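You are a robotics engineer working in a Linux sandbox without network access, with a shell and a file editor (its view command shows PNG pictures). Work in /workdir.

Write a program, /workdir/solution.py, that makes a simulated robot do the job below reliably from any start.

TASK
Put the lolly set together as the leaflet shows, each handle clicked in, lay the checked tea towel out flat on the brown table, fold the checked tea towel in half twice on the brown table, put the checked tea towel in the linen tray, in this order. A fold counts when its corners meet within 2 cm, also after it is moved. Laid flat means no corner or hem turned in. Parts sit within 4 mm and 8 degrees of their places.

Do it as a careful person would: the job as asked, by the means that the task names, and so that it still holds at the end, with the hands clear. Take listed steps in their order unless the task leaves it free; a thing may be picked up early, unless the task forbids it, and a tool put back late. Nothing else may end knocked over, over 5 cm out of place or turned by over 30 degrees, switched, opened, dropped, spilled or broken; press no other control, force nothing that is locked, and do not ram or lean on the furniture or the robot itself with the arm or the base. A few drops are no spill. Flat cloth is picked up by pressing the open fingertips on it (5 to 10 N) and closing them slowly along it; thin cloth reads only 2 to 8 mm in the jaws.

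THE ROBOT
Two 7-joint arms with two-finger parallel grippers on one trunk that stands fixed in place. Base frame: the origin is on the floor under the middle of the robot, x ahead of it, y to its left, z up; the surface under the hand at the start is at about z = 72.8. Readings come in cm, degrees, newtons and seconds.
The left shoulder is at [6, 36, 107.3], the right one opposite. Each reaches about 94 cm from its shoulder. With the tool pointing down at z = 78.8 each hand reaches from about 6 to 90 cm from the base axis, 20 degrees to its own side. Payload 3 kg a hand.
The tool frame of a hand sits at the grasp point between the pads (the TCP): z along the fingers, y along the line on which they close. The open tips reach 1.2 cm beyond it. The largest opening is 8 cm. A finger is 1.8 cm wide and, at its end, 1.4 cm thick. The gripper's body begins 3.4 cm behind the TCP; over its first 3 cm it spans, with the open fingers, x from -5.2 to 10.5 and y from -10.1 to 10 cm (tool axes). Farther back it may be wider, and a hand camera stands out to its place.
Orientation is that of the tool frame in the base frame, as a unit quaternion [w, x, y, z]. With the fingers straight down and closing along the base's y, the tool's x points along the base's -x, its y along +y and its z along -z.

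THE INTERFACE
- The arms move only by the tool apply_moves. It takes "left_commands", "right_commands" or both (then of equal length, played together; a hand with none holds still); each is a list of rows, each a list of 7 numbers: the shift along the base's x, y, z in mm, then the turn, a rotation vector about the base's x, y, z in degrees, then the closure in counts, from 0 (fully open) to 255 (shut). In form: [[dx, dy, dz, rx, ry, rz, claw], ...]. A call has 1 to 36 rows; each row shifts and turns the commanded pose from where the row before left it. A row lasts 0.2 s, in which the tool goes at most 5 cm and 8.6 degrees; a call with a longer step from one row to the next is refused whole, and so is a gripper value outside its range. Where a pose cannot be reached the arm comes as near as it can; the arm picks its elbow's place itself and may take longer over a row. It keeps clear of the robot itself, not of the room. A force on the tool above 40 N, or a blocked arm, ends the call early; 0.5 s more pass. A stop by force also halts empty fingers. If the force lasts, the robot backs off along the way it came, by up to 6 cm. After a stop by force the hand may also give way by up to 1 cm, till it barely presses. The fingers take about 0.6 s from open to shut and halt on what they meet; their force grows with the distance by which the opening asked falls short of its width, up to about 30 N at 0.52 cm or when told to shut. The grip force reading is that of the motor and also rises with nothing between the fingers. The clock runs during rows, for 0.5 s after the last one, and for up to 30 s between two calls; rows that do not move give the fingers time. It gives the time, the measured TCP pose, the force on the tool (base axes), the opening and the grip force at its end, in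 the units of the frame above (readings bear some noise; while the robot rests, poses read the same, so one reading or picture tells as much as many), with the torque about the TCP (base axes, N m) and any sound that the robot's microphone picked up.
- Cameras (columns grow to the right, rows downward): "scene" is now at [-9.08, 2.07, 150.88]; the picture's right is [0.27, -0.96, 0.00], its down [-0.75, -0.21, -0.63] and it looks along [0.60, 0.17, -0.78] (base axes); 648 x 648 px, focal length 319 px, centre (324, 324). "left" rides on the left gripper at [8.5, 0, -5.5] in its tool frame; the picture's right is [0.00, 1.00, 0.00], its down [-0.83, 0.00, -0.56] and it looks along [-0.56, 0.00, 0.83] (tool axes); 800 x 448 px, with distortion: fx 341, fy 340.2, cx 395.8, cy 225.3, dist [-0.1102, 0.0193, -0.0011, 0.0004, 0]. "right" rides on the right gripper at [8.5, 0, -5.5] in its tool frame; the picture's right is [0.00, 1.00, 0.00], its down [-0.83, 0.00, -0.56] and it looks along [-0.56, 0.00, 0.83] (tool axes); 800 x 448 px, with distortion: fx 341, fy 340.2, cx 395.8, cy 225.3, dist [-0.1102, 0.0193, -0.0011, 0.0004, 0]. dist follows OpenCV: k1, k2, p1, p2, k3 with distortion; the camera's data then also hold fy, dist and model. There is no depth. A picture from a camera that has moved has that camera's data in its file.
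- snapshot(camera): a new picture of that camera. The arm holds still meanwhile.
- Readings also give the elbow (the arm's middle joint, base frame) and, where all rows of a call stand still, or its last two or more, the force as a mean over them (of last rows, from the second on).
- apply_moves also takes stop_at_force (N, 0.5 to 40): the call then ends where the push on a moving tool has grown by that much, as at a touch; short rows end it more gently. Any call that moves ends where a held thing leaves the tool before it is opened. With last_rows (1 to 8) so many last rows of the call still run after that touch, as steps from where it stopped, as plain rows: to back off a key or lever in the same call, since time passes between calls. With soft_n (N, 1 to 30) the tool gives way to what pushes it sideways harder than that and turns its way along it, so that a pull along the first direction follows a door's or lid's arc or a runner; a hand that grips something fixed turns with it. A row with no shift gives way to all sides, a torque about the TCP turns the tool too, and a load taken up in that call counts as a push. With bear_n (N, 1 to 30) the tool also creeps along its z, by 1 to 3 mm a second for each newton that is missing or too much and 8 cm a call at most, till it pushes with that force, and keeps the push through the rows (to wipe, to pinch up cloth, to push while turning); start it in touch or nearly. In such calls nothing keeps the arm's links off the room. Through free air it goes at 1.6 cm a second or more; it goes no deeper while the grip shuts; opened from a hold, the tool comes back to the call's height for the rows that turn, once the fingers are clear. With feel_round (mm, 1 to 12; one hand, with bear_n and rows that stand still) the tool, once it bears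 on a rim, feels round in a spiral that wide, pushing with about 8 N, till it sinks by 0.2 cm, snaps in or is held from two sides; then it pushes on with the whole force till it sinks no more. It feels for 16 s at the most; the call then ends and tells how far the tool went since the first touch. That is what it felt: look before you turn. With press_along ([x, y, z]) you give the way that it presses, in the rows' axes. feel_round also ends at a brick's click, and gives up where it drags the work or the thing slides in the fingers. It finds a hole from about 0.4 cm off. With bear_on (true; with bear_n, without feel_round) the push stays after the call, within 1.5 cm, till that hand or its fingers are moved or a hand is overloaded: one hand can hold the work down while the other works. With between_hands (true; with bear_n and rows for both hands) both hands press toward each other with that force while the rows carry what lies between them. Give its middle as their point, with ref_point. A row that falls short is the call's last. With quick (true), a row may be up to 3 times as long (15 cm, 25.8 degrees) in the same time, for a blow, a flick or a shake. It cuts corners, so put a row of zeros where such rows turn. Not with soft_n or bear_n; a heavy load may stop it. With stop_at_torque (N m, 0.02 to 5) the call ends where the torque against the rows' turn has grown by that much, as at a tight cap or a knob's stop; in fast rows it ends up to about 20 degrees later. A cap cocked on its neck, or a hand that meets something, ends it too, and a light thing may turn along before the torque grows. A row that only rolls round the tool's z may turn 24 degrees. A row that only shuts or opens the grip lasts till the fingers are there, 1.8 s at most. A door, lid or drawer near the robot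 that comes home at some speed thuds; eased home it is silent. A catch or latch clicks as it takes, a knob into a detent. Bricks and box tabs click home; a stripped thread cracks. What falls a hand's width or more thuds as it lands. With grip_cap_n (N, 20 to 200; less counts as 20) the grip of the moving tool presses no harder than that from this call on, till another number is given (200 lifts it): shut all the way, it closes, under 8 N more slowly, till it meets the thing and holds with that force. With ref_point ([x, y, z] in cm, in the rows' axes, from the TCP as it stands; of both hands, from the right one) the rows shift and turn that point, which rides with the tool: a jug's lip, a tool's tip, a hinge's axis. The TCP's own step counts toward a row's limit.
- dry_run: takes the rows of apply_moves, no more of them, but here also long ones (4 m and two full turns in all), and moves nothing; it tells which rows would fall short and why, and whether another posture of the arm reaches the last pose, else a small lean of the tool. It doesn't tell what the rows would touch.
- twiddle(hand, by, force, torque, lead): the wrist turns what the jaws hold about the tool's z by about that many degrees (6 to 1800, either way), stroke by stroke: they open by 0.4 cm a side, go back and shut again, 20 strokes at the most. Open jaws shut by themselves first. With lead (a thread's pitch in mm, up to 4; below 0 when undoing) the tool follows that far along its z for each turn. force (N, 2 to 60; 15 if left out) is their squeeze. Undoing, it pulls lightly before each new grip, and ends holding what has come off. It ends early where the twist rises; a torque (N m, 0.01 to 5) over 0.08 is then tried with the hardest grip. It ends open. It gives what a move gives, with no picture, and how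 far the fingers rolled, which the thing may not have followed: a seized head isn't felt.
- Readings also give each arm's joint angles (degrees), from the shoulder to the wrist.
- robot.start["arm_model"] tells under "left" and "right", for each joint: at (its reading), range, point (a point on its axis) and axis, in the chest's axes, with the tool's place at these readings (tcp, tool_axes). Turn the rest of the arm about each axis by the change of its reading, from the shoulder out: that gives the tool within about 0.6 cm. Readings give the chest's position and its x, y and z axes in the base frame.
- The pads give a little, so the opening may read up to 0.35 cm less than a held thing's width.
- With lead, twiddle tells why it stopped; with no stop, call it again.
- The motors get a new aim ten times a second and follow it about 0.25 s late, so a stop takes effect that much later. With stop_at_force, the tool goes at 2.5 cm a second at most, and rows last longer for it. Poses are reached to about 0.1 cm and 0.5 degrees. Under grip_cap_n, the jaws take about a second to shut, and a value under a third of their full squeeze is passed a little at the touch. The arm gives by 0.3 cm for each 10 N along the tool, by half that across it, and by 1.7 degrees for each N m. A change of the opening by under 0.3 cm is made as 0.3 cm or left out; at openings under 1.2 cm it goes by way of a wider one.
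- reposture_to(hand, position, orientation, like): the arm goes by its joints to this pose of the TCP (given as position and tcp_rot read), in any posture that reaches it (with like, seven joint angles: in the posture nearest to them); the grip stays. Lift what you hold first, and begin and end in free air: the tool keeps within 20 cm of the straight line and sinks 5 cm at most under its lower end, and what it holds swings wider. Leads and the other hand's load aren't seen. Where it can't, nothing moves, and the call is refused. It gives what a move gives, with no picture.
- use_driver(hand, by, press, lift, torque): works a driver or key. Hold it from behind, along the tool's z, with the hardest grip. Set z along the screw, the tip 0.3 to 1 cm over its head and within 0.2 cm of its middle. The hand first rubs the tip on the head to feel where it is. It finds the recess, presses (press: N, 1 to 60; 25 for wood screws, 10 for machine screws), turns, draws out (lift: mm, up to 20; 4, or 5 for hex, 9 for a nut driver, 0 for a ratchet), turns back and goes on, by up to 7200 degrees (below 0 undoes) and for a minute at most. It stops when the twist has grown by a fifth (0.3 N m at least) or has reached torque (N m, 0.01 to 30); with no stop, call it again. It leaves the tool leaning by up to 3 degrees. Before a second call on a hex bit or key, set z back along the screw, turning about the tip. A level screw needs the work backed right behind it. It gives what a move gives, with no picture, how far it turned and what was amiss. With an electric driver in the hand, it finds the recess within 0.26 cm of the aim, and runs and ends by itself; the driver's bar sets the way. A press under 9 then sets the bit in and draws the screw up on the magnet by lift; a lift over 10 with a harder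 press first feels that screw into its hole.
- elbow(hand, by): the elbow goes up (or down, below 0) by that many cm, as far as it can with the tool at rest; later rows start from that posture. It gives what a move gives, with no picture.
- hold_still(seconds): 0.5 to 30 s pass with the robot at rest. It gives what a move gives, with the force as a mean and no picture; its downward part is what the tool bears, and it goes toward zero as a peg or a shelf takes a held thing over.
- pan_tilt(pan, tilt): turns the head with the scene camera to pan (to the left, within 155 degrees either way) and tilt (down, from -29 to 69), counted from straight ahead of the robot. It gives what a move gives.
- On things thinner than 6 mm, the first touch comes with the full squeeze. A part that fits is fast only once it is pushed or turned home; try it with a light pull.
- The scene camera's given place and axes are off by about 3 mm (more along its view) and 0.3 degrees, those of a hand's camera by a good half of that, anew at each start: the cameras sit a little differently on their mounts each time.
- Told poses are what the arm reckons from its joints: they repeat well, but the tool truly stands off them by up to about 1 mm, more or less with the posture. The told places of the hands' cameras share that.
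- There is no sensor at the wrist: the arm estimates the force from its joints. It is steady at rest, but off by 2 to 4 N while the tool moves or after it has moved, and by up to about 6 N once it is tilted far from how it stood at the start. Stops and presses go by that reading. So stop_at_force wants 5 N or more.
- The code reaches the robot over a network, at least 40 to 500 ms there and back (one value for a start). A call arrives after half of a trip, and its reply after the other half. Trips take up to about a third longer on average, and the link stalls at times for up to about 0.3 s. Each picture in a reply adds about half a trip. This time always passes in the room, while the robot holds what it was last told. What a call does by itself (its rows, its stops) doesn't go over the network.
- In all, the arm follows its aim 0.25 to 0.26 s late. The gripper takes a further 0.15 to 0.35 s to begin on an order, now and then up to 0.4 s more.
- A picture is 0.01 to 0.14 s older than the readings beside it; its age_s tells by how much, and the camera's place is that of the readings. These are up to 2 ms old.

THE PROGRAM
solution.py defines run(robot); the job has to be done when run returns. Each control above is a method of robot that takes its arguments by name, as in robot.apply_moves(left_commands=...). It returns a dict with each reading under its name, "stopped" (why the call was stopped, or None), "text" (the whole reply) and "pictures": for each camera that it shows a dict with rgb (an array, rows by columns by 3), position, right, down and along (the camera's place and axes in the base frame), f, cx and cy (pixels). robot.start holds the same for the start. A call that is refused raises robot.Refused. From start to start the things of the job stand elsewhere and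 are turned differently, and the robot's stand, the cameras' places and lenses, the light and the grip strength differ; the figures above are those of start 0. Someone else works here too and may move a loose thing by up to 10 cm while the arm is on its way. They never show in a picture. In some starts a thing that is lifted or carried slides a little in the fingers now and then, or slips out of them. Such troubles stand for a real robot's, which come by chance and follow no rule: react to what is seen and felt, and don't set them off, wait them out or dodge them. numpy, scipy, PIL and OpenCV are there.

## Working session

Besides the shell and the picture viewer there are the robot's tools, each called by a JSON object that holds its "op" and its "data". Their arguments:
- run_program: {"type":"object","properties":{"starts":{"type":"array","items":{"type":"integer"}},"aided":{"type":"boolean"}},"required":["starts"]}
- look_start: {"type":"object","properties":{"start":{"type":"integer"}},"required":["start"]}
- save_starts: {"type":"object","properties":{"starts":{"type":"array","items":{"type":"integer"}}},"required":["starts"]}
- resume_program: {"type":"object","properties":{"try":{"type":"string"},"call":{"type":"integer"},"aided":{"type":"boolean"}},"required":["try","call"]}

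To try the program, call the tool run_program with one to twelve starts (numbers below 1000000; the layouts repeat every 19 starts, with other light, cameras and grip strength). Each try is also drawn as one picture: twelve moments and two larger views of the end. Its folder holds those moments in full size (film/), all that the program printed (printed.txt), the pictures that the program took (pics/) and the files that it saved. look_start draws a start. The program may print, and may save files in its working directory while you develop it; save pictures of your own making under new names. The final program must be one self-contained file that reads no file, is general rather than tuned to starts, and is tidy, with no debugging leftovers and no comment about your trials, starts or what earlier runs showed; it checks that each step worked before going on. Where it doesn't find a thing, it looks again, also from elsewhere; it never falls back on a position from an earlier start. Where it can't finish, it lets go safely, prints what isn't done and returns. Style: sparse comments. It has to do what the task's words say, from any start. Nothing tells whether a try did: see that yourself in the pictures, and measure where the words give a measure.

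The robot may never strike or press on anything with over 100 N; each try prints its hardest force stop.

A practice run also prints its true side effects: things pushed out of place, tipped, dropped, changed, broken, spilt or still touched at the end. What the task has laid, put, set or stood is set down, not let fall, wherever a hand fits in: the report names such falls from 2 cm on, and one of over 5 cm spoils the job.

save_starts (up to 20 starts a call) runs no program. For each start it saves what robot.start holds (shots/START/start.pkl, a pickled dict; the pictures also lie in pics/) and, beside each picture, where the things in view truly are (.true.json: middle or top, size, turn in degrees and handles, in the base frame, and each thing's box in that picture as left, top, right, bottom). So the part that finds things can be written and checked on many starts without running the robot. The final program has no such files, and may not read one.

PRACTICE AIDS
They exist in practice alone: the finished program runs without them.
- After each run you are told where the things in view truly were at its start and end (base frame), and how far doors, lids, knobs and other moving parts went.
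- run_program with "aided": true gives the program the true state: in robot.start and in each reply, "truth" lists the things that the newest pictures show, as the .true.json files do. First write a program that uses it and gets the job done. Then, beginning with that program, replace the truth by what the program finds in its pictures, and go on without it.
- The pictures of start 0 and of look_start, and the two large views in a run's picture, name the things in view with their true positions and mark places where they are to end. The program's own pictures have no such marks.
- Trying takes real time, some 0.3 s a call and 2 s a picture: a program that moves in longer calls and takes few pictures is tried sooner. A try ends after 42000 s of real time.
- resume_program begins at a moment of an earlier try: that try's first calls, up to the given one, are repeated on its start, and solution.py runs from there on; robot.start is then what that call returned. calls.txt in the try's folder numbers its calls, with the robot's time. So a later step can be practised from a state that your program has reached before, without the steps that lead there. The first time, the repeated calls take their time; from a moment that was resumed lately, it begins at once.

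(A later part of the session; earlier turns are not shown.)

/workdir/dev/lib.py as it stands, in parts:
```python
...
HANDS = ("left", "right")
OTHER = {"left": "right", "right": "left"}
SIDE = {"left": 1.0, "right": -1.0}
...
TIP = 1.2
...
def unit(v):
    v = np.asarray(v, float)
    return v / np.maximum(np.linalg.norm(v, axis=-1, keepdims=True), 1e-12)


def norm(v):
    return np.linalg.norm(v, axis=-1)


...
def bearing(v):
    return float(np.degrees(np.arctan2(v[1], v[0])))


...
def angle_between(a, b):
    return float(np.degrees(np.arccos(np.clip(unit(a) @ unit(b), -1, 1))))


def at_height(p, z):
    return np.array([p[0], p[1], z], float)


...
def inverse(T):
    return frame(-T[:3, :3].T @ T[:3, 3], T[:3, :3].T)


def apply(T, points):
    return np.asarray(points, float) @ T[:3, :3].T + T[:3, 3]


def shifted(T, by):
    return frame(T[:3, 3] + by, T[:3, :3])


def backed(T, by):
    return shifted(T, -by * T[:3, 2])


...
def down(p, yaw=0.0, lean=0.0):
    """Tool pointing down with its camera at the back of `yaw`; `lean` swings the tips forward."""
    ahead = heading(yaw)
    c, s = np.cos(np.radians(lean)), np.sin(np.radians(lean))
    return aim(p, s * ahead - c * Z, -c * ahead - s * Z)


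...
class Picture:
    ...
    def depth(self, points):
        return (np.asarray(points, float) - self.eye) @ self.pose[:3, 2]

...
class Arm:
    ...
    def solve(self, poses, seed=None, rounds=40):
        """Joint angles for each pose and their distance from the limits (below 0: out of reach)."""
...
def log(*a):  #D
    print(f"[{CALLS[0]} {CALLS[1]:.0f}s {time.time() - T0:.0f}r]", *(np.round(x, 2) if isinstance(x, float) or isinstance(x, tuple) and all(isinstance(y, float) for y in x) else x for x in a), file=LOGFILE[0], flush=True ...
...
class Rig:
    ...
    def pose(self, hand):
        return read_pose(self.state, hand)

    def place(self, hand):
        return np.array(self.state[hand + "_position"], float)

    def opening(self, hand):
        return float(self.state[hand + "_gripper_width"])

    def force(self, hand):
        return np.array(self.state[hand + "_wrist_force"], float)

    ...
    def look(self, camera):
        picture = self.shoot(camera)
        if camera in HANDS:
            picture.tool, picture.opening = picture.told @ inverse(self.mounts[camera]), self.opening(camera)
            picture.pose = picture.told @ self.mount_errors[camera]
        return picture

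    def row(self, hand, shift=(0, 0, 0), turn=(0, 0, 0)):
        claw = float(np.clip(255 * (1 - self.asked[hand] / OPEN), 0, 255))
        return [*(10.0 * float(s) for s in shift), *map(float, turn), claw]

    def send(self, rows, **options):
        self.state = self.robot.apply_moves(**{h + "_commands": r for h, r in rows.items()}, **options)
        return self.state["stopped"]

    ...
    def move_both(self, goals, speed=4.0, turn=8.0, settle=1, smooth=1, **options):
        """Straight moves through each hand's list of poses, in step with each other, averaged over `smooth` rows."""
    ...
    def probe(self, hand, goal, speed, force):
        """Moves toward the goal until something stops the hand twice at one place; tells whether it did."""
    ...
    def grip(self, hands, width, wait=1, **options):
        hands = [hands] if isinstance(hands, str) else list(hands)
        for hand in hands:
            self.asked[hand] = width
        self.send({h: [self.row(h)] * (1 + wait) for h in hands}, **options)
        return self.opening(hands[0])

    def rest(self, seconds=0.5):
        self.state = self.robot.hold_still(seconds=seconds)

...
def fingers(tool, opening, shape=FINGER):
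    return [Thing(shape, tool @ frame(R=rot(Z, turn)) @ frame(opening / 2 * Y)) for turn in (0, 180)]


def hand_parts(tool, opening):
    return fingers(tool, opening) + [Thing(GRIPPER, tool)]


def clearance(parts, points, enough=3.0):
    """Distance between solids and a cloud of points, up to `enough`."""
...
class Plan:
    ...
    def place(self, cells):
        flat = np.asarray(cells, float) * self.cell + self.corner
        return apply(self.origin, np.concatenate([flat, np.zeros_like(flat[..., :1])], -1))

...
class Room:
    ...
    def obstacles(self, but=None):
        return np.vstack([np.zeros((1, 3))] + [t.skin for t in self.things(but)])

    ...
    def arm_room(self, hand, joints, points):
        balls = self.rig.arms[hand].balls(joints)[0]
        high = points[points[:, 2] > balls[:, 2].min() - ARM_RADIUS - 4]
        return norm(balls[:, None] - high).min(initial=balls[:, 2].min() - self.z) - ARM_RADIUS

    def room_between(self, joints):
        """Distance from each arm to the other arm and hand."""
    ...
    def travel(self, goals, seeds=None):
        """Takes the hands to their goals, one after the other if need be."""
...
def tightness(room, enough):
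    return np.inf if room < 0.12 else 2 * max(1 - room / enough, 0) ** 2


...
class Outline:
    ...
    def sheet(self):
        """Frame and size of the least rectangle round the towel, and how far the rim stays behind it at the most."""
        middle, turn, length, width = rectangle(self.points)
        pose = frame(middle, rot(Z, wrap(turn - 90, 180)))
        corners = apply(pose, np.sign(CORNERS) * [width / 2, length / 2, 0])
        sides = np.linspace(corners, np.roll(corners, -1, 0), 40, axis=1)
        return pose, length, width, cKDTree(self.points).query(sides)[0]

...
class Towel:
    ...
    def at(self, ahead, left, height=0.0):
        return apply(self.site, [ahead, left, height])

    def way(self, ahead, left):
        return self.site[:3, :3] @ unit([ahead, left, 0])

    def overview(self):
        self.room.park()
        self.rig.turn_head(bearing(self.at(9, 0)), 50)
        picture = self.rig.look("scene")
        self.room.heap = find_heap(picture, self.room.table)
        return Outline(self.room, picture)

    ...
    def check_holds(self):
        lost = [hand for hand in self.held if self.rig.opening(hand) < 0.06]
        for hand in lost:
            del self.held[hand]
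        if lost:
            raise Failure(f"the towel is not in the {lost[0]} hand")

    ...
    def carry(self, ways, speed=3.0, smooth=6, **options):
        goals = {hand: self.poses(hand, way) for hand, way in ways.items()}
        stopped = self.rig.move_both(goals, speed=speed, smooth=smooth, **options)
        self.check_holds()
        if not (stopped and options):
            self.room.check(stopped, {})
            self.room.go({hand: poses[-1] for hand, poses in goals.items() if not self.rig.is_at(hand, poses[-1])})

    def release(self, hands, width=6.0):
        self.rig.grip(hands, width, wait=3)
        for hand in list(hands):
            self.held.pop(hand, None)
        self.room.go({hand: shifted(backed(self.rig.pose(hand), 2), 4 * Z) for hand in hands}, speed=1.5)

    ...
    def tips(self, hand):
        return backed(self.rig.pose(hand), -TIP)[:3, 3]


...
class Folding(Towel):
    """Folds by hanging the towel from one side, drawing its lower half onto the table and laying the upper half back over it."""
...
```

```bash
cd /workdir; cat src/18_room.py src/34_fold.py src/36_stow.py src/90_run.py src/95_dev.py; cat dev/xt.py dev/x10.py; cat dev/build.sh dev/l.sh
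```

```text
class Room:
    """What stands where, and moves of the arms that keep clear of it."""

    def __init__(self, rig):
        self.rig = rig
        self.table = self.tray = self.leaflet = self.stand = self.block = None
        self.loose, self.seated, self.carried = [], {}, {}
        self.heap, self.felt = np.zeros((0, 3)), False

    @property
    def z(self):
        return TABLE_HEIGHT if self.table is None else self.table.pose[2, 3]

    def things(self, but=None):
        fixed = [self.tray, self.leaflet, self.stand, self.block]
        return [t for t in fixed + self.loose + list(self.seated.values()) if t is not None and t is not but]

    def obstacles(self, but=None):
        return np.vstack([np.zeros((1, 3))] + [t.skin for t in self.things(but)])

    def hand_room(self, parts, points):
        return min(clearance(parts, points), *(p.lowest - self.z for p in parts))

    def arm_room(self, hand, joints, points):
        balls = self.rig.arms[hand].balls(joints)[0]
        high = points[points[:, 2] > balls[:, 2].min() - ARM_RADIUS - 4]
        return norm(balls[:, None] - high).min(initial=balls[:, 2].min() - self.z) - ARM_RADIUS

    def room_between(self, joints):
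        """Distance from each arm to the other arm and hand."""
        balls = {h: self.rig.arms[h].balls(joints[h])[0] for h in HANDS}
        room = norm(balls["left"][:, None] - balls["right"]).min() - 2 * ARM_RADIUS
        for hand in HANDS:
            body = Thing(GRIPPER, self.rig.arms[hand].tool_at(joints[hand]))
            room = min(room, body.distance(balls[OTHER[hand]]).min() - ARM_RADIUS)
        return room

    def solids(self, hand, tool):
        parts = hand_parts(tool, self.rig.asked[hand])
        if hand in self.carried:
            shape, hold = self.carried[hand]
            parts.append(Thing(shape, tool @ inverse(hold)))
        return parts

    def raised(self, pose, level):
        return shifted(pose, max(0.0, self.z + level - pose[2, 3]) * Z)

    def ways(self, hand, start, goal):
        """Ways from one pose with its joints to another, which rise over what stands between.

        The tool turns as evenly turning joints would turn it. With a part in the hand, the ways that
        keep it low and far from the table's rim come first.
        """
        arm, relief, shares = self.rig.arms[hand], self.relief(), np.linspace(0, 1, 41)
        poses = np.array(arm.path(start[1], goal[1], start[0], goal[0], shares))
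        solids = self.solids(hand, np.eye(4))
        cloud = np.unique(skin_of(solids).round(), axis=0) @ poses[:, :3, :3].transpose(0, 2, 1)
        tracks, (a, b), found = [poses[:, :3, 3]], poses[[0, -1], :3, 3], []
        if hand in self.carried:
            for bulge, (early, late) in itertools.product((0, 7, -7, 14, -14, 21, -21), ((0, 1), (0, 0.5), (0.5, 1))):
                s = ramp(shares, early, late)[:, None]
                tracks.append(a + s * (b - a) + bulge * np.sin(np.pi * s) * unit(np.cross(b - a, Z)))
        for track, spare in itertools.product(tracks, (0, 8, 18)):
            points = track[:, None] + cloud
            lift = (self.z + relief(points) - points[..., 2]).max(1) + spare + 1.5 * (hand not in self.carried) * np.sin(np.pi * shares)
            lift = ndimage.maximum_filter1d(np.maximum(lift, 0), 3)
            track = track + (lift - 50 * np.abs(shares[:, None] - shares)).max(1, keepdims=True) * Z
            load = track + poses[:, :3, :3] @ solids[-1].middle
            risk = load[:, 2] + (0.7 * np.maximum(18 - self.rim_distance(load), 0) if hand in self.carried else 0)
            found.append((risk.max() + risk.mean() + 0.04 * norm(np.diff(load, axis=0)).sum() + 0.1 * spare, track))
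        steps = np.clip(np.arange(-4, len(shares) + 4), 0, len(shares) - 1)
        for _, track in sorted(found, key=lambda way: way[0]):
            way = poses[steps]
            way[:, :3, 3] = np.vstack([np.linspace(a, track[0], 5)[:-1], track, np.linspace(track[-1], b, 5)[1:]])
            joints, slack = arm.solve(way, start[1] + shares[steps, None] * (goal[1] - start[1]), 12)
            if slack.min() >= 0:
                yield way, joints

    def mutual_room(self, now, ways):
        room = 3.0
        for k in range(1, len(next(iter(ways.values()))[0]), 2):
            tools, joints = ({h: ways[h][part][k] if h in ways else now[h][part] for h in HANDS} for part in (0, 1))
            room = min(room, self.room_between(joints))
            if gap(*tools.values())[0] < 40:
                room = clearance(self.solids("left", tools["left"]), skin_of(self.solids("right", tools["right"])), room)
        return room

    def route(self, now, goals):
        """The first ways to the goals on which the arms have room, and that room."""
        points, chosen, least = self.obstacles(), {}, np.inf
        for hand in sorted(goals, key=lambda h: h not in self.carried):
            best = -np.inf, None
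            for way in itertools.islice(self.ways(hand, now[hand], goals[hand]), 30):
                rooms = np.array([self.arm_room(hand, joints, points) for joints in way[1]])
                room = min(rooms[:7].min() + max(1.0, 1.5 - rooms[0]), rooms[7:-6].min(), rooms[-6:].min() + 1.0)
                if room > best[0] and len(chosen) + 1 == len(goals):
                    room = min(room, self.mutual_room(now, {**chosen, hand: way}))
                if room > best[0] + 0.2:
                    best = room, way
                if room > 1.2:
                    break
            if best[1] is None:
                return best
            least, chosen[hand] = min(least, best[0]), best[1]
        return least, chosen

    def travel(self, goals, seeds=None):
        """Takes the hands to their goals, one after the other if need be."""
        rig, best, stops = self.rig, (-np.inf, []), {}
        for hand, goal in goals.items():
            (joints,), (slack,) = rig.arms[hand].solve(goal, (seeds or {}).get(hand))
            if slack < 0:
                raise Failure(f"a goal is out of the {hand} arm's reach")
            if not rig.is_at(hand, goal, 0.2):
                stops[hand] = goal, joints
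        homes = {h: (self.home(h), rig.arms[h].solve(self.home(h))[0][0]) for h in stops if h not in self.carried}
        orders = [[stops] if stops else []]
        if len(stops) == 2:
            orders += [[{a: stops[a]}, {b: stops[b]}] for a, b in OTHER.items()]
            orders += [[{b: homes[b]}, {a: stops[a]}, {b: stops[b]}] for a, b in OTHER.items() if b in homes]
        elif homes:
            orders.append([homes, stops])
        for posture, order in itertools.product((rig.joints, lambda h: rig.arms[h].solve(rig.pose(h))[0][0]), orders):
            now, legs, room = {h: (rig.pose(h), posture(h)) for h in HANDS}, [], np.inf
            for leg in order:
                free, ways = self.route(now, leg)
                now, legs, room = {**now, **leg}, legs + [ways], min(room, free)
            if room > best[0] + 0.3:
                best = room, legs
            if room > 1.0:
                break
        log("travel", list(goals), round(best[0], 1), [list(w) for w in best[1]]) if best[0] < 1.2 or len(best[1]) > 1 else 0  #D
        if best[0] < 0.3:
            raise Failure("there is no clear way for the arms")
        for ways in best[1]:
            [log("    high", h, *(round(f([self.solids(h, t)[-1].middle[2] - self.z for t in ways[h][0]]), 1) for f in (np.mean, np.max))) for h in ways if h in self.carried]  #D
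            self.check(rig.swing(ways, 2.5 if set(ways) & set(self.carried) else 4.6), {h: way[0][-1] for h, way in ways.items()})

    def go(self, goals, **options):
        if not all(self.rig.is_at(h, goal, 0.05) for h, goal in goals.items()):
            stopped = self.rig.move_both(goals, **options)
            if not stopped and not all(self.rig.is_at(h, goal, 0.3) for h, goal in goals.items()):
                stopped = self.rig.move_both(goals)
            self.check(stopped, goals)

    def check(self, stopped, goals):
        if stopped:
            raise Failure(f"a move was stopped: {stopped}")
        if not all(self.rig.is_at(h, goal, 0.6) for h, goal in goals.items()):
            log(self.rig.state["text"])  #D
            raise Failure("a hand did not get to its goal")

    def home(self, hand):
        return down([42, 50 * SIDE[hand], self.z + 48], 0, 20)

    def park(self, hands=HANDS):
        self.travel({h: self.home(h) for h in hands})

    def vantage(self, hand, target, distance, yaw, lean=-12):
        """The reachable pose nearest to the wished one from which a hand's camera looks at the target."""
        poses, costs = [], []
        for turn, tilt, scale in itertools.product((0, 20, -20, 45, -45), (0, 12, -12, 24, -24, 40), (1, 0.8, 1.2)):
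            tool = down((0, 0, 0), yaw + turn, lean + tilt)
            camera = tool @ self.rig.mounts[hand]
            poses.append(shifted(tool, target - scale * distance * camera[:3, 2] - camera[:3, 3]))
            costs.append(abs(turn) + abs(tilt) + 60 * abs(scale - 1))
        joints, slack = self.rig.arms[hand].solve(poses)
        points = self.obstacles()
        for k in np.argsort(costs + 2 * np.maximum(22 - slack, 0)):
            if slack[k] > 3 and min(self.hand_room(hand_parts(poses[k], OPEN), points),
                                    self.arm_room(hand, joints[k], points),
                                    self.room_between({hand: joints[k], OTHER[hand]: self.rig.joints(OTHER[hand])})) > 2.5:
                return poses[k]
        return None

    def look_at(self, hand, target, distance, yaws, lean=-12):
        pictures = []
        for yaw in yaws:
            pose = self.vantage(hand, target, distance, yaw, lean)
            if pose is not None:
                self.travel({hand: pose})
                pictures.append(self.rig.look(hand))
        return pictures

    def ease(self, hand, wished, joints, lean=0.0):
        """The pose, with its joints, that keeps the fingertips at the wished place and turns the tool as little as it must."""
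        arm, point = self.rig.arms[hand], wished[:3, 3]
        hinge = np.cross(point - arm.shoulder, Z)
        turns = np.array(list(itertools.product((0, 12, 25, 40, 55, 70, -15, -30, -45), (0, 25, -25, 55, -55, 95, -95, 140, -140))))
        poses = [backed(frame(point, rot(hinge, tilt) @ rot(Z, spin) @ wished[:3, :3]), TIP) for tilt, spin in turns]
        poses = [shifted(p, max(0.0, point[2] - min(f.lowest for f in fingers(p, 1.0))) * Z) for p in poses]
        found, slack = arm.solve(poses, joints)
        costs = np.abs(turns - [lean, 0]) @ [1, 1.2] + 2 * np.maximum(16 - slack, 0) + np.maximum(np.abs(found - joints).max(1) - 110, 0)
        points = self.obstacles()
        for k in np.argsort(costs):
            if slack[k] > 3 and min(clearance(hand_parts(poses[k], 1.0), points), self.arm_room(hand, found[k], points)) > 0.3:
                return poses[k], found[k]
        raise Failure(f"a place is out of the {hand} arm's reach")

    def hidden(self, picture):
        """Pixels in which the robot or a thing hides the table."""
        rig, things = self.rig, hiders(picture, self.things(self.tray))
        arms = np.zeros((picture.height, picture.width), np.uint8)
        for hand in set(HANDS) - {picture.camera}:
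            things += hand_parts(rig.pose(hand), rig.opening(hand))
            for ball in rig.arms[hand].balls(rig.joints(hand))[0]:
                Thing(BALL, frame(ball)).draw(picture, arms)
        return shadow(picture, things, 3) | (arms > 0)

    def towel_site(self, but=()):
        """The best place for the open towel, its long side across, and the room round it."""
        sites = np.array([frame((x, y, 0), rot(Z, turn)) for turn, x, y in
                          itertools.product(range(-9, 10, 3), np.arange(19, 27, 0.5), range(-8, 22))])
        corners = np.array([apply(site, CORNERS) for site in sites])
        points = apply(inverse(self.table.pose), np.vstack([t.skin for t in self.things() if t not in but]))
        points = points[points[:, 2] < 2]
        free = np.array([(np.abs(apply(inverse(site), points)) - CORNERS[0])[:, :2].max(1).min() for site in sites])
        reach = np.max([self.rig.arms[h].span(apply(self.table.pose, corners[:, k])) for k, h in enumerate(HANDS)], 0)
        lacks = np.maximum([5 - free, 4.5 - corners[..., 0].min(1), (reach - 82) / 2], 0)
        k = np.argmin((lacks ** 2).sum(0) + 0.1 * reach)
        return self.table.pose @ sites[k], free[k]

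    def calibrate_cameras(self):
        pictures = {h: [] for h in HANDS}
        for width in (5.0, 1.5):
            self.rig.grip(HANDS, width)
            for hand in HANDS:
                pictures[hand].append(self.rig.look(hand))
        for hand in HANDS:
            error, share = calibrate_mount(pictures[hand])
            log("mount", error[:3, 3], share)  #D
            if share > 0.4:
                self.rig.mount_errors[hand] = error

    def find_furniture(self):
        for pan, tilt in ((0, 45), (15, 40), (-15, 50)):
            self.rig.turn_head(pan, tilt)
            picture = self.rig.look("scene")
            self.table = self.table or find_table(picture, self.z)
            if self.table:
                self.tray = self.tray or find_tray(picture, self.table)
                self.leaflet = self.leaflet or find_leaflet(picture, self.table)
                self.heap = find_heap(picture, self.table)
            if self.tray and self.leaflet:
                return
        if self.table is None:
            raise Failure("the table was not found")

    def feel_table(self, pictures):
        """Finds the table's height by a touch where the pictures show it bare."""
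        plan, rig = Plan(self.table.pose, (0, 48), (-63, 10), 0.5), self.rig
        bare = np.max([plan.lay(p, colour_map(p, "brown")) for p in pictures], 0) > 0.5
        bare &= np.max([plan.lay(p, colour_map(p, c)) for p in pictures for c in ("orange", "green", "blue")], 0) < 0.5
        taken = plan.points[morph(~bare, cv2.MORPH_OPEN, 1)]
        spots, rim, free = self.free_spots((40, 68), (-60, 10))
        free = np.min([free, cKDTree(taken).query(spots)[0], 2 * rim], 0)
        tools = [down(spots[k] + TIP * Z, yaw) for k in np.argsort(-free)[:12] for yaw in (0, 30, -30, 60, -60, 90)]
        points, rig.asked["right"] = np.vstack([self.obstacles(), taken + 6 * Z]), 1.5
        touch = max((tool for tool, slack in zip(tools, rig.arms["right"].solve([shifted(t, 16 * Z) for t in tools])[1])
                     if slack > 8), key=lambda tool: clearance(hand_parts(tool, 1.5), points), default=tools[0])
        self.travel({"right": shifted(touch, 16 * Z)})
        rig.move("right", shifted(touch, 2.5 * Z), speed=0.5, stop_at_force=8)
        if not rig.probe("right", shifted(touch, -2.5 * Z), 0.2, 6) or not rig.is_at("right", touch, 2.4):
            raise Failure("the table is not where it was seen")
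        rise, self.felt = (rig.place("right")[2] - touch[2, 3]) * Z, True
        for thing in [self.table] + self.things():
            thing.pose = shifted(thing.pose, rise)
        self.go({"right": shifted(touch, 16 * Z)})

    def rim_distance(self, points):
        local = apply(inverse(self.table.pose), points)
        return np.min([local[:, 0], 70 - local[:, 0], 64 - np.abs(local[:, 1])], 0)

    def free_spots(self, xs, ys):
        """Places on the table and the distance of each from its rim and from the nearest thing."""
        spots = Plan(frame(self.z * Z), xs, ys, 2.0).points.reshape(-1, 3)
        taken = cKDTree(np.vstack([self.obstacles(), self.heap])[:, :2])
        return spots, self.rim_distance(spots), taken.query(spots[:, :2])[0]

    def relief(self):
        """A function that tells how high over the table a hand has to keep at given points."""
        plan = Plan(frame(), (0, 140), (-130, 130), 1.0)
        heights = np.full(plan.points.shape[:2], 2.0, np.float32)
        points = np.vstack([self.obstacles() + 2 * Z, self.heap + 1.5 * Z])
        columns, rows = np.clip(plan.cells(points).round().astype(int), 0, (139, 259)).T
        np.maximum.at(heights, (rows, columns), points[:, 2] - self.z)
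        heights = cv2.dilate(heights, disc(2))
        return lambda places: sample(heights, plan.cells(places), cv2.INTER_NEAREST)




class Folding(Towel):
    """Folds by hanging the towel from one side, drawing its lower half onto the table and laying the upper half back over it."""

    TURNS, ROLL_ROOM = (0,), 20

    def fold(self, sheet, width, drop):
        side = self.take_side(sheet, width, drop)
        middle = float(np.clip(-SIDE[side] * 8 - self.at(self.edge, 0)[1], (width - LONG) / 2 + 3, (LONG - width) / 2 - 3))
        hem, half, inward = self.edge + 6, width / 2 - 2.2, {h: self.way(1, -SIDE[h]) for h in HANDS}

        def abreast(*stops):
            return {h: [(self.at(ahead[h] if isinstance(ahead, dict) else ahead, middle + SIDE[h] * half, height), inward[h]) for ahead, height in stops] for h in HANDS}

        self.lift_round(self.at(self.edge + 15, middle, drop + 1))
        self.carry(abreast((self.edge - 5, drop + 1), (self.edge - 5, drop - 6)), speed=1.5)
        f0 = None
        for _ in range(14):
            half += 0.15
            self.carry(abreast((self.edge - 5, drop - 6)), smooth=1); self.rig.rest(0.5)
            f = np.array([self.rig.force(h) @ self.way(0, -SIDE[h]) for h in HANDS]); f0 = f if f0 is None else f0
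            log("  taut", round(norm(self.tips("left") - self.tips("right")), 2), f - f0, [self.rig.opening(h) for h in HANDS])
            if (f - f0).mean() > 3:
                break
        half -= 0.3
        true(self, "rim")  #D
        self.carry(abreast((self.edge - 5, drop - 6), (hem + 0.67 * drop, 0.43 * drop)), speed=2.0, smooth=4)
        true(self, "far")  #D
        self.carry(abreast((hem + 0.5 * drop - 1, 0.5 * drop - 2.5), (hem + 7.3, 6.3)), speed=1.6, smooth=4)
        below, reaches, goals = {}, {}, {}
        for hand in HANDS:
            outline = Outline(self.room, self.rig.look(hand))
            below[hand] = outline.square(outline.corner_like(self.at(hem, middle + SIDE[hand] * width / 2), inward[hand], 6).tip, inward[hand])
            reaches[hand] = outline.reach(below[hand], inward[hand])
        aside = apply(inverse(self.site), (below["left"] + below["right"]) / 2)[1] - middle
        for hand in HANDS:
            goals[hand] = apply(inverse(self.site), below[hand])[0] + np.interp(width / 2 - half + SIDE[hand] * aside, (0, 1.2, 2.2), (1.9, 1.4, 0.2))
        true(self, f"below {[apply(inverse(self.site), below[h])[:2] for h in HANDS]} {np.array([*reaches.values(), width / 2 - half, aside])}".replace("array", ""), None)  #D
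        self.carry(abreast(({h: goals[h] + 2 for h in HANDS}, 3.0), (goals, 0.9)), speed=0.8, smooth=2)
        for _ in range(2):
            slid = {h: np.clip(1.4 * (Outline(self.room, self.rig.look(h)).reach(below[h], inward[h]) - reaches[h]), 0, 2) for h in HANDS}
            true(self, f"down {np.array(list(slid.values()))}", None)  #D
            if max(slid.values()) < 0.35:
                break
            for hand in HANDS:
                below[hand], goals[hand] = below[hand] + 1.2 * slid[hand] * self.way(-1, 0), goals[hand] - 1.2 * slid[hand]
            self.carry(abreast((goals, 0.9)), speed=0.8, smooth=1)
        self.rig.look("scene")  #D
        self.release(HANDS, 5.0)
        true(self, "released", "left"); self.rig.look("right")  #D
        for hand in HANDS:
            self.pat(hand, below[hand] + 2 * inward[hand])
            true(self, "patted", hand)  #D
        return frame((below["left"] + below["right"]) / 2 + drop / 4 * self.way(1, 0), self.site[:3, :3])

    def take_side(self, sheet, width, drop):
        """Takes both corners of the left or the right side; the hand of that side takes the far one."""
        side = min(HANDS, key=lambda s: abs(apply(sheet, [-width / 2, SIDE[s] * drop / 2, 0])[1]))
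        hand, ahead, across = OTHER[side], sheet[:3, 0], -SIDE[side] * sheet[:3, 1]
        near, far = (sheet[:3, 3] - drop / 2 * across + end * width / 2 * ahead for end in (-1, 1))
        self.take_corner(hand, near, unit(across + ahead))
        far = far - np.clip(self.rig.arms[side].span(far) - 64, 0, 12) * unit(ahead - 0.25 * across)
        turn = rot(Z, 22 * SIDE[side])
        self.carry({hand: [(far - (width - 2) * turn @ ahead + 5 * Z, turn @ (across + ahead), 40)]}, speed=1.5)
        self.take_corner(side, far, unit(across - ahead), 7.0)
        return side

    def lift_round(self, top):
        """Lifts the held side, turning it until it faces the robot."""
        across, middle = (self.tips("left") - self.tips("right")) / 2, (self.tips("left") + self.tips("right")) / 2
        turn = wrap(bearing(self.way(0, 1)) - bearing(across))
        self.carry({h: [(middle + share * (top - middle) + SIDE[h] * rot(Z, turn * share) @ at_height(across, 0),
                         rot(Z, turn * (share - 1)) @ self.way(1, -SIDE[h]), 50 * (1 - share) * (SIDE[h] * turn < 0))
                        for share in (0.3, 0.65, 1.0)]
                    for h in HANDS}, speed=2.0, turn=5.0)


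class Stowing(Towel):
    """Draws the tray to where both hands reach it, lays the folded towel in and slides the tray back."""

    TURNS, ROLL_ROOM = (0,), 20

    def stow(self, packet):
        home = self.locate_tray()
        self.slide_tray(self.berth(packet))
        self.lay_in(packet)
        self.slide_tray(home)

    def locate_tray(self):
        room, rig = self.room, self.rig
        room.park()
        for turn in (0, -15, 15):
            rig.turn_head(turn + (40 if room.tray is None else bearing(room.tray.pose[:3, 3])), 50)
            picture = rig.look("scene")
            tray = find_tray(picture, room.table, room.tray)
            if tray:
                room.tray = Thing(TRAY_WALLS, tray.pose)
                log("tray", tray.pose[:3, 3], bearing(tray.pose[:3, 0]), [(t.get("middle") or t.get("top"), t.get("turn")) for t in rig.robot.truth if "tray" in t["name"]])  #D
                return tray.pose
        raise Failure("the tray is not to be seen")

    def berth(self, packet):
        """The tray's pose beside the towel in which both hands reach into it best."""
        room, arms, now = self.room, self.rig.arms, self.room.tray.pose
        points = np.vstack([room.obstacles(room.tray), apply(packet, np.linspace(CORNERS, np.roll(CORNERS, 1, 0), 9).reshape(-1, 3) / 2)])
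        points, best = points[points[:, 2] < room.z + 2], (np.inf, now)
        for ahead, left, turn in itertools.product(range(13, 32, 2), range(0, 56, 2), range(-10, 61, 10)):
            place = self.site @ frame((self.edge + ahead, left, 0), rot(Z, turn))
            pose = min((place @ frame(R=rot(Z, quarter)) for quarter in (90, -90)), key=lambda p: -p[:3, 0] @ now[:3, 0])
            spans = [arms[h].span(apply(place, [[-6, 11 * SIDE[h], 0], [9, 11 * SIDE[h], 0]])) - [72, 82] for h in HANDS]
            lacks = np.maximum([*np.ravel(spans) / 2, 1.5 - room.rim_distance(apply(pose, TRAY.corners)).min(),
                                5 - TRAY.hulls[0].distance(apply(inverse(pose), points)).min()], 0)
            cost = lacks @ lacks + 0.03 * (angle_between(pose[:3, 0], now[:3, 0]) + norm(pose[:3, 3] - now[:3, 3])) + (turn / 30) ** 2
            best = min(best, (cost, pose), key=lambda b: b[0])
        log("berth", best[0], best[1][:2, 3], bearing(best[1][:3, 0]), gap(best[1], now))  #D
        return best[1]

    def slide_tray(self, goal):
        room, rig, arm = self.room, self.rig, self.rig.arms["left"]
        for _ in range(4):
            now = room.tray.pose
            goal = min((goal @ frame(R=rot(Z, half)) for half in (0, 180)), key=lambda p: gap(p, now)[1])
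            if gap(now, goal)[0] < 2 and gap(now, goal)[1] < 6:
                return
            way, options = [blend(now, goal, share) for share in np.linspace(0, 1, 9)], []
            for (turn, reach), along, flip, lean in itertools.product(((0, 15.2), (90, 11.2), (180, 15.2), (270, 11.2)), (0, 5, -5), (90, -90), (0, 15, -15)):
                hold = down(rot(Z, turn) @ [reach, along, 2.5], turn + flip, lean)
                joints, slack = arm.solve([pose @ hold for pose in way])
                if slack.min() > 4 and np.abs(np.diff(joints, axis=0)).max() < 45:
                    options.append((reach / 4 + abs(along) / 5 + abs(lean) / 15 + max(25 - slack.min(), 0) / 5, hold, joints[0]))
            if not options:
                raise Failure("the tray is out of reach")
            _, hold, joints = min(options, key=lambda option: option[0])
            rig.asked["left"] = 3.2
            room.travel({"left": shifted(now @ hold, 5 * Z)}, {"left": joints})
            if not rig.probe("left", now @ hold, 0.5, 8) and rig.grip("left", 0.0, wait=2, grip_cap_n=200) > 0.15:
                log("wall", hold[:3, 3], rig.opening("left"), rig.state["left_finger_force"])  #D
                rig.move("left", [pose @ hold for pose in way[1:]], speed=1.2, turn=3.5, smooth=3)
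                log("slid", rig.force("left"), rig.opening("left"), rig.state["stopped"]); rig.look("scene")  #D
                room.tray.pose = rig.pose("left") @ inverse(hold)
            rig.grip("left", 3.2, wait=2)
            room.go({"left": room.raised(rig.pose("left"), 8)}, speed=2.0)
            self.locate_tray()
        raise Failure("the tray does not go where it should")

    def lay_in(self, packet):
        room = self.room
        for hand in HANDS:
            self.take_corner(hand, apply(packet, [-SHORT / 4, SIDE[hand] * LONG / 4, 0]), packet[:3, :3] @ unit([1, -SIDE[hand], 0]), depths=(2.8, 3.2, 3.4))
        true(self, "taken")  #D
        tray = max((room.tray.pose @ frame(R=rot(Z, quarter)) for quarter in (90, -90)), key=lambda p: p[:3, 0] @ self.way(1, 0.5))
        half, drop = norm(self.tips("left") - self.tips("right")) / 2, SHORT / 2 - 1.5

        def abreast(*stops):
            return {h: [(apply(place, [ahead, SIDE[h] * half, height]), place[:3, :3] @ [1, -SIDE[h], 0]) for place, ahead, height in stops] for h in HANDS}

        self.carry(abreast((packet, -2, 10), (packet, 6, drop), (packet, 7, drop + 8), (blend(packet, tray, 0.5), 8, drop + 8), (tray, 8, drop + 8)), speed=2.0)
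        self.rig.rest(1.0)
        true(self, "over"); self.rig.look("right")  #D
        self.carry(abreast((tray, 8, drop + 1), (tray, 5, drop - 3.5), (tray, -4, 4), (tray, -6.5, TRAY_FLOOR + 0.9)), speed=1.2, smooth=3)
        true(self, "in")  #D
        self.release(HANDS, 5.0)
        room.park()
        true(self, "released")  #D
def run(robot):
    robot = Spy(robot)  #D
    room = Room(Rig(robot))
    room.go({h: shifted(room.rig.pose(h), [-4, 0, 10]) for h in HANDS})
    room.park()
    room.calibrate_cameras()
    room.find_furniture()
    try:
        Assembly(room).run()
    except Failure as trouble:
        print("Not done:", trouble)
    room.park()
    dump(room, f'room{CALLS[0]}.pkl')  #D


_run = run  #D
def run(robot):  #D
    import traceback  #D
    try: _run(robot)  #D
    except Exception as e: log(traceback.format_exc()); print("EXC", repr(e)[:80])  #D

def show(rig,tag,hs=HANDS):
    for h in ([hs] if isinstance(hs,str) else hs): log(tag,h,rig.place(h),rig.force(h),rig.opening(h),rig.state[h+'_finger_force'])
    if extra(rig): log('     ',extra(rig))
def run(robot):
    import traceback
    room=restore(robot)
    try: experiment(room,room.rig)
    except Exception as e: log(*[l.strip()[:150] for l in traceback.format_exc().splitlines() if "File" in l or not l.startswith(" ")][-4:]); print('EXC',repr(e)[:80])
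def experiment(room,rig):
    S=Folding(room); c=true(S,'flat'); f=S.way(1,0); w=6.5
    ends={'left':(c[0]+c[1])/2,'right':(c[2]+c[3])/2}; l=unit(ends['left']-ends['right'])
    for h in HANDS:
        S.pinch(h,ends[h]-1.3*SIDE[h]*l,-SIDE[h]*l,w); c=true(S,'pinched',h)
        ends={'left':(c[0]+c[1])/2,'right':(c[2]+c[3])/2}
    rig.look('scene')
    half=LONG/2-1.3-.1
    def ab(*stops): return {h:[(S.at(a,1+SIDE[h]*half,z),S.way(0,-SIDE[h])) for a,z in stops] for h in HANDS}
    S.carry(ab((0,5),(0,20)),speed=1.5,smooth=2); rig.rest(1); true(S,'up')
    S.carry(ab((S.edge-6,20)),speed=2); rig.rest(2); S.carry(ab((S.edge-6,9)),speed=1.5,smooth=2); true(S,'rim')
    S.carry(ab((S.edge+12,6),(S.edge+19,1.0)),speed=1.6,smooth=3); true(S,'down'); rig.look('left')
    S.release(HANDS,6); true(S,'released','left'); rig.look('right'); S.overview()
#!/bin/bash
# usage: build.sh [extra dev files]
cd /workdir && cat src/*.py "$@" > solution.py && python3 -c "import ast;ast.parse(open('solution.py').read())" && cat src/*.py > dev/lib.py && wc -l solution.py
#!/bin/bash
# log and montage of the latest try
cd /workdir; r=$(ls runs | tail -1); date +%T; cut -c1-${2:-230} runs/$r/log.txt | grep -v "stops so far"; cd dev; python3 hm.py 5 $r:${1:-2}:99
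```

```bash
cd /workdir; cat > dev/xm.py <<'E'
def plan_two(S, spots, width):
    room, rig = S.room, S.rig
    points, options = room.obstacles(), {}
    for hand in HANDS:
        ridge, tools, costs = spots[OTHER[hand]] - spots[hand], [], []
        for turn, lean in itertools.product((0, 180), (0, 12, -12, 24, -24, 35)):
            tool = backed(down(spots[hand], bearing(ridge) + turn, lean), TIP)
            tools.append(shifted(tool, (room.z - fingers(tool, width)[0].lowest) * Z)); costs.append(abs(lean) / 40 + turn / 360)
        joints, slack = rig.arms[hand].solve(tools)
        slack = np.minimum(slack, rig.arms[hand].solve([shifted(t, 6 * Z) for t in tools], joints)[1])
        options[hand] = [(c + max(20 - s, 0) / 20 + tightness(min(clearance(hand_parts(t, width), points), room.arm_room(hand, q, points)), 1.0), t, q) for c, t, q, s in zip(costs, tools, joints, slack) if s > 4]
    pairs = [(a[0] + b[0] + tightness(room.room_between({"left": a[2], "right": b[2]}) - 1, 1.0), a, b) for a in options["left"] for b in options["right"]]
    cost, a, b = min(pairs, key=lambda p: p[0], default=(np.inf, None, None))
    return (cost, None, None) if a is None else (cost, {"left": a[1], "right": b[1]}, {"left": a[2], "right": b[2]})
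def pinch_two(S, spots, width, force=5, step=0.5):
    room, rig = S.room, S.rig
    cost, tools, joints = plan_two(S, spots, width)
    for h in HANDS: rig.asked[h] = width
    room.travel({h: shifted(tools[h], 5 * Z) for h in HANDS}, joints)
    rig.move_both({h: shifted(tools[h], 1.3 * Z) for h in HANDS}, speed=0.6, settle=0)
    for h in HANDS: rig.probe(h, shifted(tools[h], -0.6 * Z), 0.16, 6)
    touched = np.array([rig.place(h)[2] - tools[h][2, 3] for h in HANDS])
    rows = {h: [] for h in HANDS}
    for w in [width] * 2 + list(np.linspace(width, 0, int(width / step) + 2)) + [0, 0]:
        for h in HANDS: rig.asked[h] = w; rows[h].append(rig.row(h))
    if rig.send(rows, bear_n=force, press_along=[0, 0, -1]):
        log("   SPIKE", rig.state["stopped"][:80]); rig.grip(HANDS, 0.0)
    rig.move_both({h: shifted(rig.pose(h), 0.8 * Z) for h in HANDS})
    log("pinch2", round(cost, 2), "touch", touched, "lean", [round(angle_between(tools[h][:3, 2], -Z)) for h in HANDS], [rig.opening(h) for h in HANDS])
    for h in HANDS: S.held[h] = 180.0 * (tools[h][:3, 0] @ (spots[OTHER[h]] - spots[h]) > 0)
    S.check_holds()
def errs(S, tag, cam="scene"):
    cam and S.rig.look(cam); t = [t for t in S.rig.robot.truth if t["name"] == "checked tea towel"]
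    if not t: return log(tag, "unseen")
    w = np.array(t[0]["own_corners"]); c = apply(inverse(S.site), w)
    near = ["%d%d:%.1f(%.1f,%.1f,%.1f)" % (i, j, norm(c[i] - c[j]), *(c[j] - c[i])) for i, j in itertools.combinations(range(4), 2) if norm(c[i] - c[j]) < 9]
    log(tag, " ".join("%.1f,%.1f,%.1f" % tuple(p) for p in c), *(near if len(near) < 3 else ["max %.1f" % norm(c[:, None] - c).max()]))
    return np.array([at_height(p, S.room.z) for p in w])
def midfold(S, ends, way, goal, drop, width, depth, taut=0.0, release=True, pinch=True):
    """ends: two hem midpoints; way: direction of lay-down; goal: final crease middle"""
    rig = S.rig
    if pinch:
        line = unit(ends[0] - ends[1]); spots = [ends[0] - depth[0] * line, ends[1] + depth[1] * line]
        spots = min(({"left": spots[k], "right": spots[1 - k]} for k in (0, 1)), key=lambda s: plan_two(S, s, width)[0])
        pinch_two(S, spots, width); errs(S, "pinched", "left"); rig.look("right")
    across = np.cross(Z, way); d = S.tips("left") - S.tips("right"); across *= np.sign(across @ d); half = norm(d) / 2 + taut
    mid = at_height((S.tips("left") + S.tips("right")) / 2, S.room.z); L = drop - width / 2 + 1
    def ab(*stops): return {h: [(p + SIDE[h] * half * across + z * Z, -SIDE[h] * across) for p, z in stops] for h in HANDS}
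    start = goal - (1.15 * L + 4) * way
    S.carry(ab((mid, 5), (mid, L + 4), (start, L + 4)), speed=2.0, smooth=3); rig.rest(2); errs(S, "up")
    log("  force", *[rig.force(h) for h in HANDS], [rig.opening(h) for h in HANDS])
    S.carry(ab((goal - 3 * way, 2.5), (goal, 1.0)), speed=2.0, smooth=3); errs(S, "down")
    if release:
        S.release(HANDS, width); c = errs(S, "released", "left"); rig.look("right")
        return c
E
cat > dev/x11.py <<'E'
def experiment(room,rig):
    S=Folding(room); c=errs(S,'flat')
    c=midfold(S,[(c[1]+c[2])/2,(c[0]+c[3])/2],S.way(0,1),S.at(0,13),26,6.5,(1.3,1.3))
    S.overview(); errs(S,'parked',None)
E
cd dev; ./build.sh /tmp/ctx.py dev/xt.py dev/xm.py dev/x11.py; cat zz.sh zh.sh z.py hm.py | head -60
```

```text
2422 solution.py
#!/bin/bash
# zz.sh count cols size box : last pictures of the latest run
cd /workdir/dev; r=$(ls ../runs | tail -1); python3 z.py $2 $3 $r:$(ls ../runs/$r/pics/*.png | tail -$1 | xargs -n1 basename | cut -d_ -f1 | paste -sd,):$4
#!/bin/bash
# zh.sh count cols size box : last hand pictures of the latest run
cd /workdir/dev; r=$(ls ../runs | tail -1); python3 z.py $2 $3 $r:$(ls ../runs/$r/pics/ | grep -E "(left|right).png" | cut -d_ -f1 | sort -n | tail -$1 | paste -sd,):$4
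# z.py cols size run:n[,n..][:x,y,w,h] ...   crops of pictures
from tools import *
ims=[]; W=int(sys.argv[2])
for a in sys.argv[3:]:
    r,ns,b=(a+':').split(':')[:3]
    for n in ns.split(','):
        p=load(glob.glob(rundir(r+'*')+f'/pics/{int(n):03d}_*.png')[0])
        if b or p.camera!='scene':
            box=[int(v) for v in b.split(',')] if b else (200,100,400,320); im=View(p,box,W/box[2]).im
        else: im=around(p,[58,12,73],220,176,W/220).im
        cv2.putText(im,n,(4,14),0,.45,(0,255,255)); ims.append(im)
tile(ims,int(sys.argv[1]))
# hm.py cols run:first[:last] ...: montage of hand / scene pictures
from tools import *
ims=[]
for a in sys.argv[2:]:
    r,i,j=(a+':').split(':')[:3]
    for f in sorted(glob.glob(rundir(r)+'/pics/*.png'),key=lambda f:int(os.path.basename(f).split('_')[0]))[int(i):int(j) if j else None]:
        p=load(f); ims.append(cv2.resize(View(p,(100,0,600,448)).im,(300,224),interpolation=cv2.INTER_AREA) if p.camera!='scene' else around(p,[62,12,80],333,249,.9).im); cv2.putText(ims[-1],os.path.basename(f)[:-4],(4,14),0,.45,(0,255,255))
tile(ims,int(sys.argv[1]))
```

{"op": "resume_program", "data": {"try": "056_start13", "call": 463, "aided": true}}

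```text
start 13: the program ran to its end; ended at 1038 s after 27 calls; force stops 0; side effects: none; picture: runs/059_start13/film.png
truly, at the start (base frame, cm): lolly stand middle [63.2, -24.7, 75.1], turned -84.0 degrees; filling funnel middle [46.2, -9.8, 75.7], turned -95.0 degrees; lolly mould middle [55.9, -9.8, 76.6], turned -90.0 degrees; lolly mould middle [51.9, -18.6, 76.6], turned -96.0 degrees; lolly mould middle [50.9, -37.4, 76.6], turned -78.0 degrees; lolly handle middle [54.1, 0.1, 74.6], turned 65.0 degrees; lolly handle middle [62.6, -42.0, 74.6], turned 114.0 degrees; lolly handle middle [68.7, -7.9, 74.6], turned 146.0 degrees; checked tea towel middle [65.1, 17.1, 75.1], its own corners [[56.9, 12.7, 73.1], [64.3, 4.2, 74.3], [75.3, 28.1, 73.1], [60.7, 28.8, 73.2]], 25% lying open; brown table top [74.2, 15.3, 73.0], turned -84.0 degrees; tray top [60.6, 60.0, 73.6], turned -95.0 degrees; drying block middle [75.0, -23.3, 74.5], turned -84.0 degrees; lolly set leaflet middle [95.6, -16.6, 86.2], turned -72.0 degrees
truly, at the end (base frame, cm): lolly stand middle [62.9, -34.7, 75.1], turned -84.0 degrees; filling funnel middle [66.6, -34.2, 77.3], turned -95.0 degrees; lolly mould middle [62.0, -40.4, 77.4], turned -84.0 degrees; lolly mould middle [60.6, -29.2, 77.4], turned -84.0 degrees; lolly mould middle [61.3, -34.8, 77.4], turned -84.0 degrees; lolly handle middle [60.6, -29.2, 80.3], turned 96.0 degrees; lolly handle middle [62.0, -40.4, 80.3], turned 96.0 degrees; lolly handle middle [61.3, -34.8, 80.3], turned 96.0 degrees; checked tea towel middle [59.7, 13.4, 73.2], its own corners [[78.9, 3.1, 73.2], [43.5, -0.5, 73.1], [42.9, -1.0, 73.1], [78.5, 2.6, 73.3]], 52% lying open; brown table top [74.2, 15.3, 73.0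], turned -84.0 degrees; tray top [60.6, 60.0, 73.6], turned -95.0 degrees
```

```bash
cd /workdir/dev; ./l.sh
```

```text
06:36:11
[4 975s 4r] flat 18.3,26.6,-0.0 -16.9,26.3,-0.0 -17.5,-24.9,-0.0 17.9,-24.8,0.2
[12 1004s 45r] pinch2 0.3 touch [0.09 0.14] lean [0, 12] [0.29, 0.29]
[13 1004s 46r] pinched 18.8,24.1,-0.0 -16.6,24.3,-0.0 -17.8,-22.4,-0.0 18.0,-22.8,0.2
[17 1013s 69r] up 18.3,-19.4,4.4 -16.8,-18.7,3.8 -17.5,-18.5,3.7 17.9,-19.4,4.3 03:0.4(-0.4,0.0,-0.1) 12:0.7(-0.7,0.2,-0.1)
[17 1013s 69r]   force [1.5 0.3 0.1] [-1.2  1.4  0.5] [0.29, 0.29]
[19 1019s 85r] down 18.0,-10.7,0.1 -17.5,-10.5,-0.0 -18.2,-11.0,-0.0 17.6,-11.0,0.2 03:0.6(-0.4,-0.4,0.1) 12:0.8(-0.6,-0.4,0.0)
[22 1023s 90r] released 18.0,-10.7,0.1 -17.5,-10.5,-0.0 -18.2,-11.0,-0.0 17.6,-11.1,0.2 03:0.6(-0.5,-0.5,0.1) 12:0.8(-0.6,-0.4,0.0)
[23 1023s 92r] travel ['left', 'right'] 0.3 [['left'], ['right']]
[27 1038s 100r] parked 18.0,-10.7,0.1 -17.5,-10.5,-0.0 -18.2,-11.0,-0.0 17.6,-11.1,0.2 03:0.6(-0.5,-0.5,0.1) 12:0.8(-0.6,-0.4,0.0)
```

View /workdir/dev/a.png

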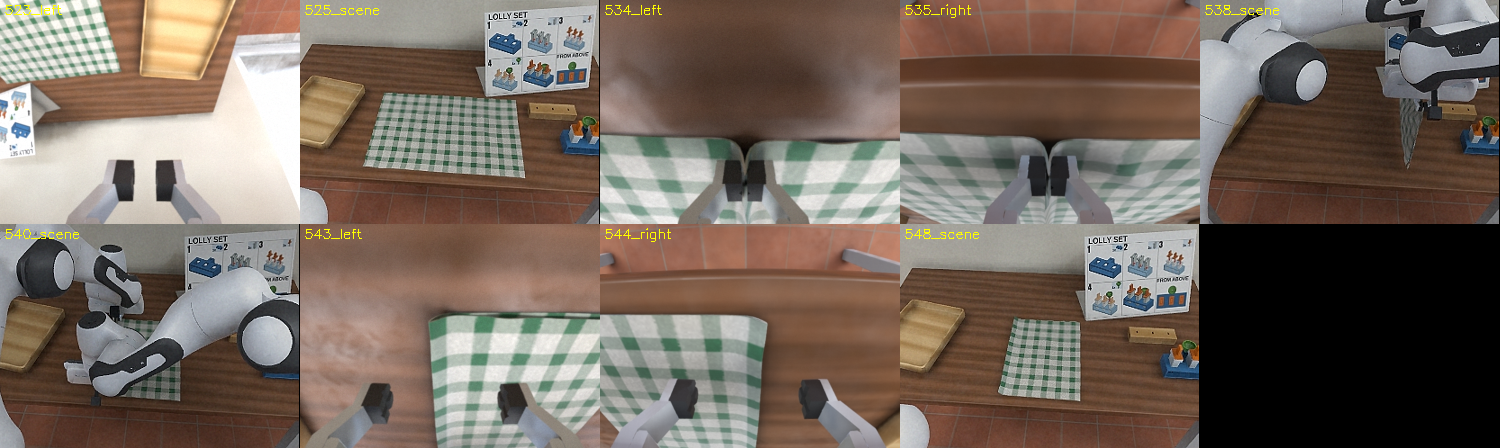

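```bash
cd /workdir; tail -3 runs/059_start13/calls.txt | cut -c1-100; cat > dev/x11.py <<'E'
def experiment(room,rig):
    S=Folding(room); c=errs(S,'flat'); o=S.overview(); pose,L,W,d=o.sheet(); log(apply(inverse(S.site),pose[:3,3]),L,W)
    m=c.mean(0)
    c=midfold(S,[m,m+25.6*S.way(0,1)],S.way(1,0),S.at(4,1),17.5,6.5,(1.6,1.6))
    S.rig.look('scene')
    m=c.mean(0); ends=[m+(17.5-4.2)*S.way(1,0)+k*25.6*S.way(0,1) for k in (0,1)]
    c=midfold(S,ends,S.way(1,0),S.at(2,1),14,6.5,(1.8,1.8))
    S.overview(); errs(S,'parked',None)
E
cd dev; ./build.sh /tmp/ctx.py dev/xt.py dev/xm.py dev/x11.py
```

```text
488 1036.5 s apply_moves
489 1037.6 s pan_tilt
490 1037.8 s snapshot
2426 solution.py
```

{"op": "resume_program", "data": {"try": "059_start13", "call": 490, "aided": true}}

```text
start 13: the program ran to its end; ended at 1129 s after 48 calls; force stops 0; side effects: none; picture: runs/060_start13/film.png
truly, at the start (base frame, cm): lolly stand middle [63.2, -24.7, 75.1], turned -84.0 degrees; filling funnel middle [46.2, -9.8, 75.7], turned -95.0 degrees; lolly mould middle [55.9, -9.8, 76.6], turned -90.0 degrees; lolly mould middle [51.9, -18.6, 76.6], turned -96.0 degrees; lolly mould middle [50.9, -37.4, 76.6], turned -78.0 degrees; lolly handle middle [54.1, 0.1, 74.6], turned 65.0 degrees; lolly handle middle [62.6, -42.0, 74.6], turned 114.0 degrees; lolly handle middle [68.7, -7.9, 74.6], turned 146.0 degrees; checked tea towel middle [65.1, 17.1, 75.1], its own corners [[56.9, 12.7, 73.1], [64.3, 4.2, 74.3], [75.3, 28.1, 73.1], [60.7, 28.8, 73.2]], 25% lying open; brown table top [74.2, 15.3, 73.0], turned -84.0 degrees; tray top [60.6, 60.0, 73.6], turned -95.0 degrees; drying block middle [75.0, -23.3, 74.5], turned -84.0 degrees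; lolly set leaflet middle [95.6, -16.6, 86.2], turned -72.0 degrees
truly, at the end (base frame, cm): lolly stand middle [62.9, -34.7, 75.1], turned -84.0 degrees; filling funnel middle [66.6, -34.2, 77.3], turned -95.0 degrees; lolly mould middle [62.0, -40.4, 77.4], turned -84.0 degrees; lolly mould middle [60.6, -29.2, 77.4], turned -84.0 degrees; lolly mould middle [61.3, -34.8, 77.4], turned -84.0 degrees; lolly handle middle [60.6, -29.2, 80.3], turned 96.0 degrees; lolly handle middle [62.0, -40.4, 80.3], turned 96.0 degrees; lolly handle middle [61.3, -34.8, 80.3], turned 96.0 degrees; checked tea towel middle [56.4, 12.4, 73.8], its own corners [[50.3, -0.8, 74.0], [50.2, -0.5, 74.5], [50.0, -0.9, 74.7], [51.5, 2.3, 73.1]], 23% lying open; brown table top [74.2, 15.3, 73.0], turned -84.0 degrees; tray top [60.6, 60.0, 73.6], turned -95.0 degrees
```

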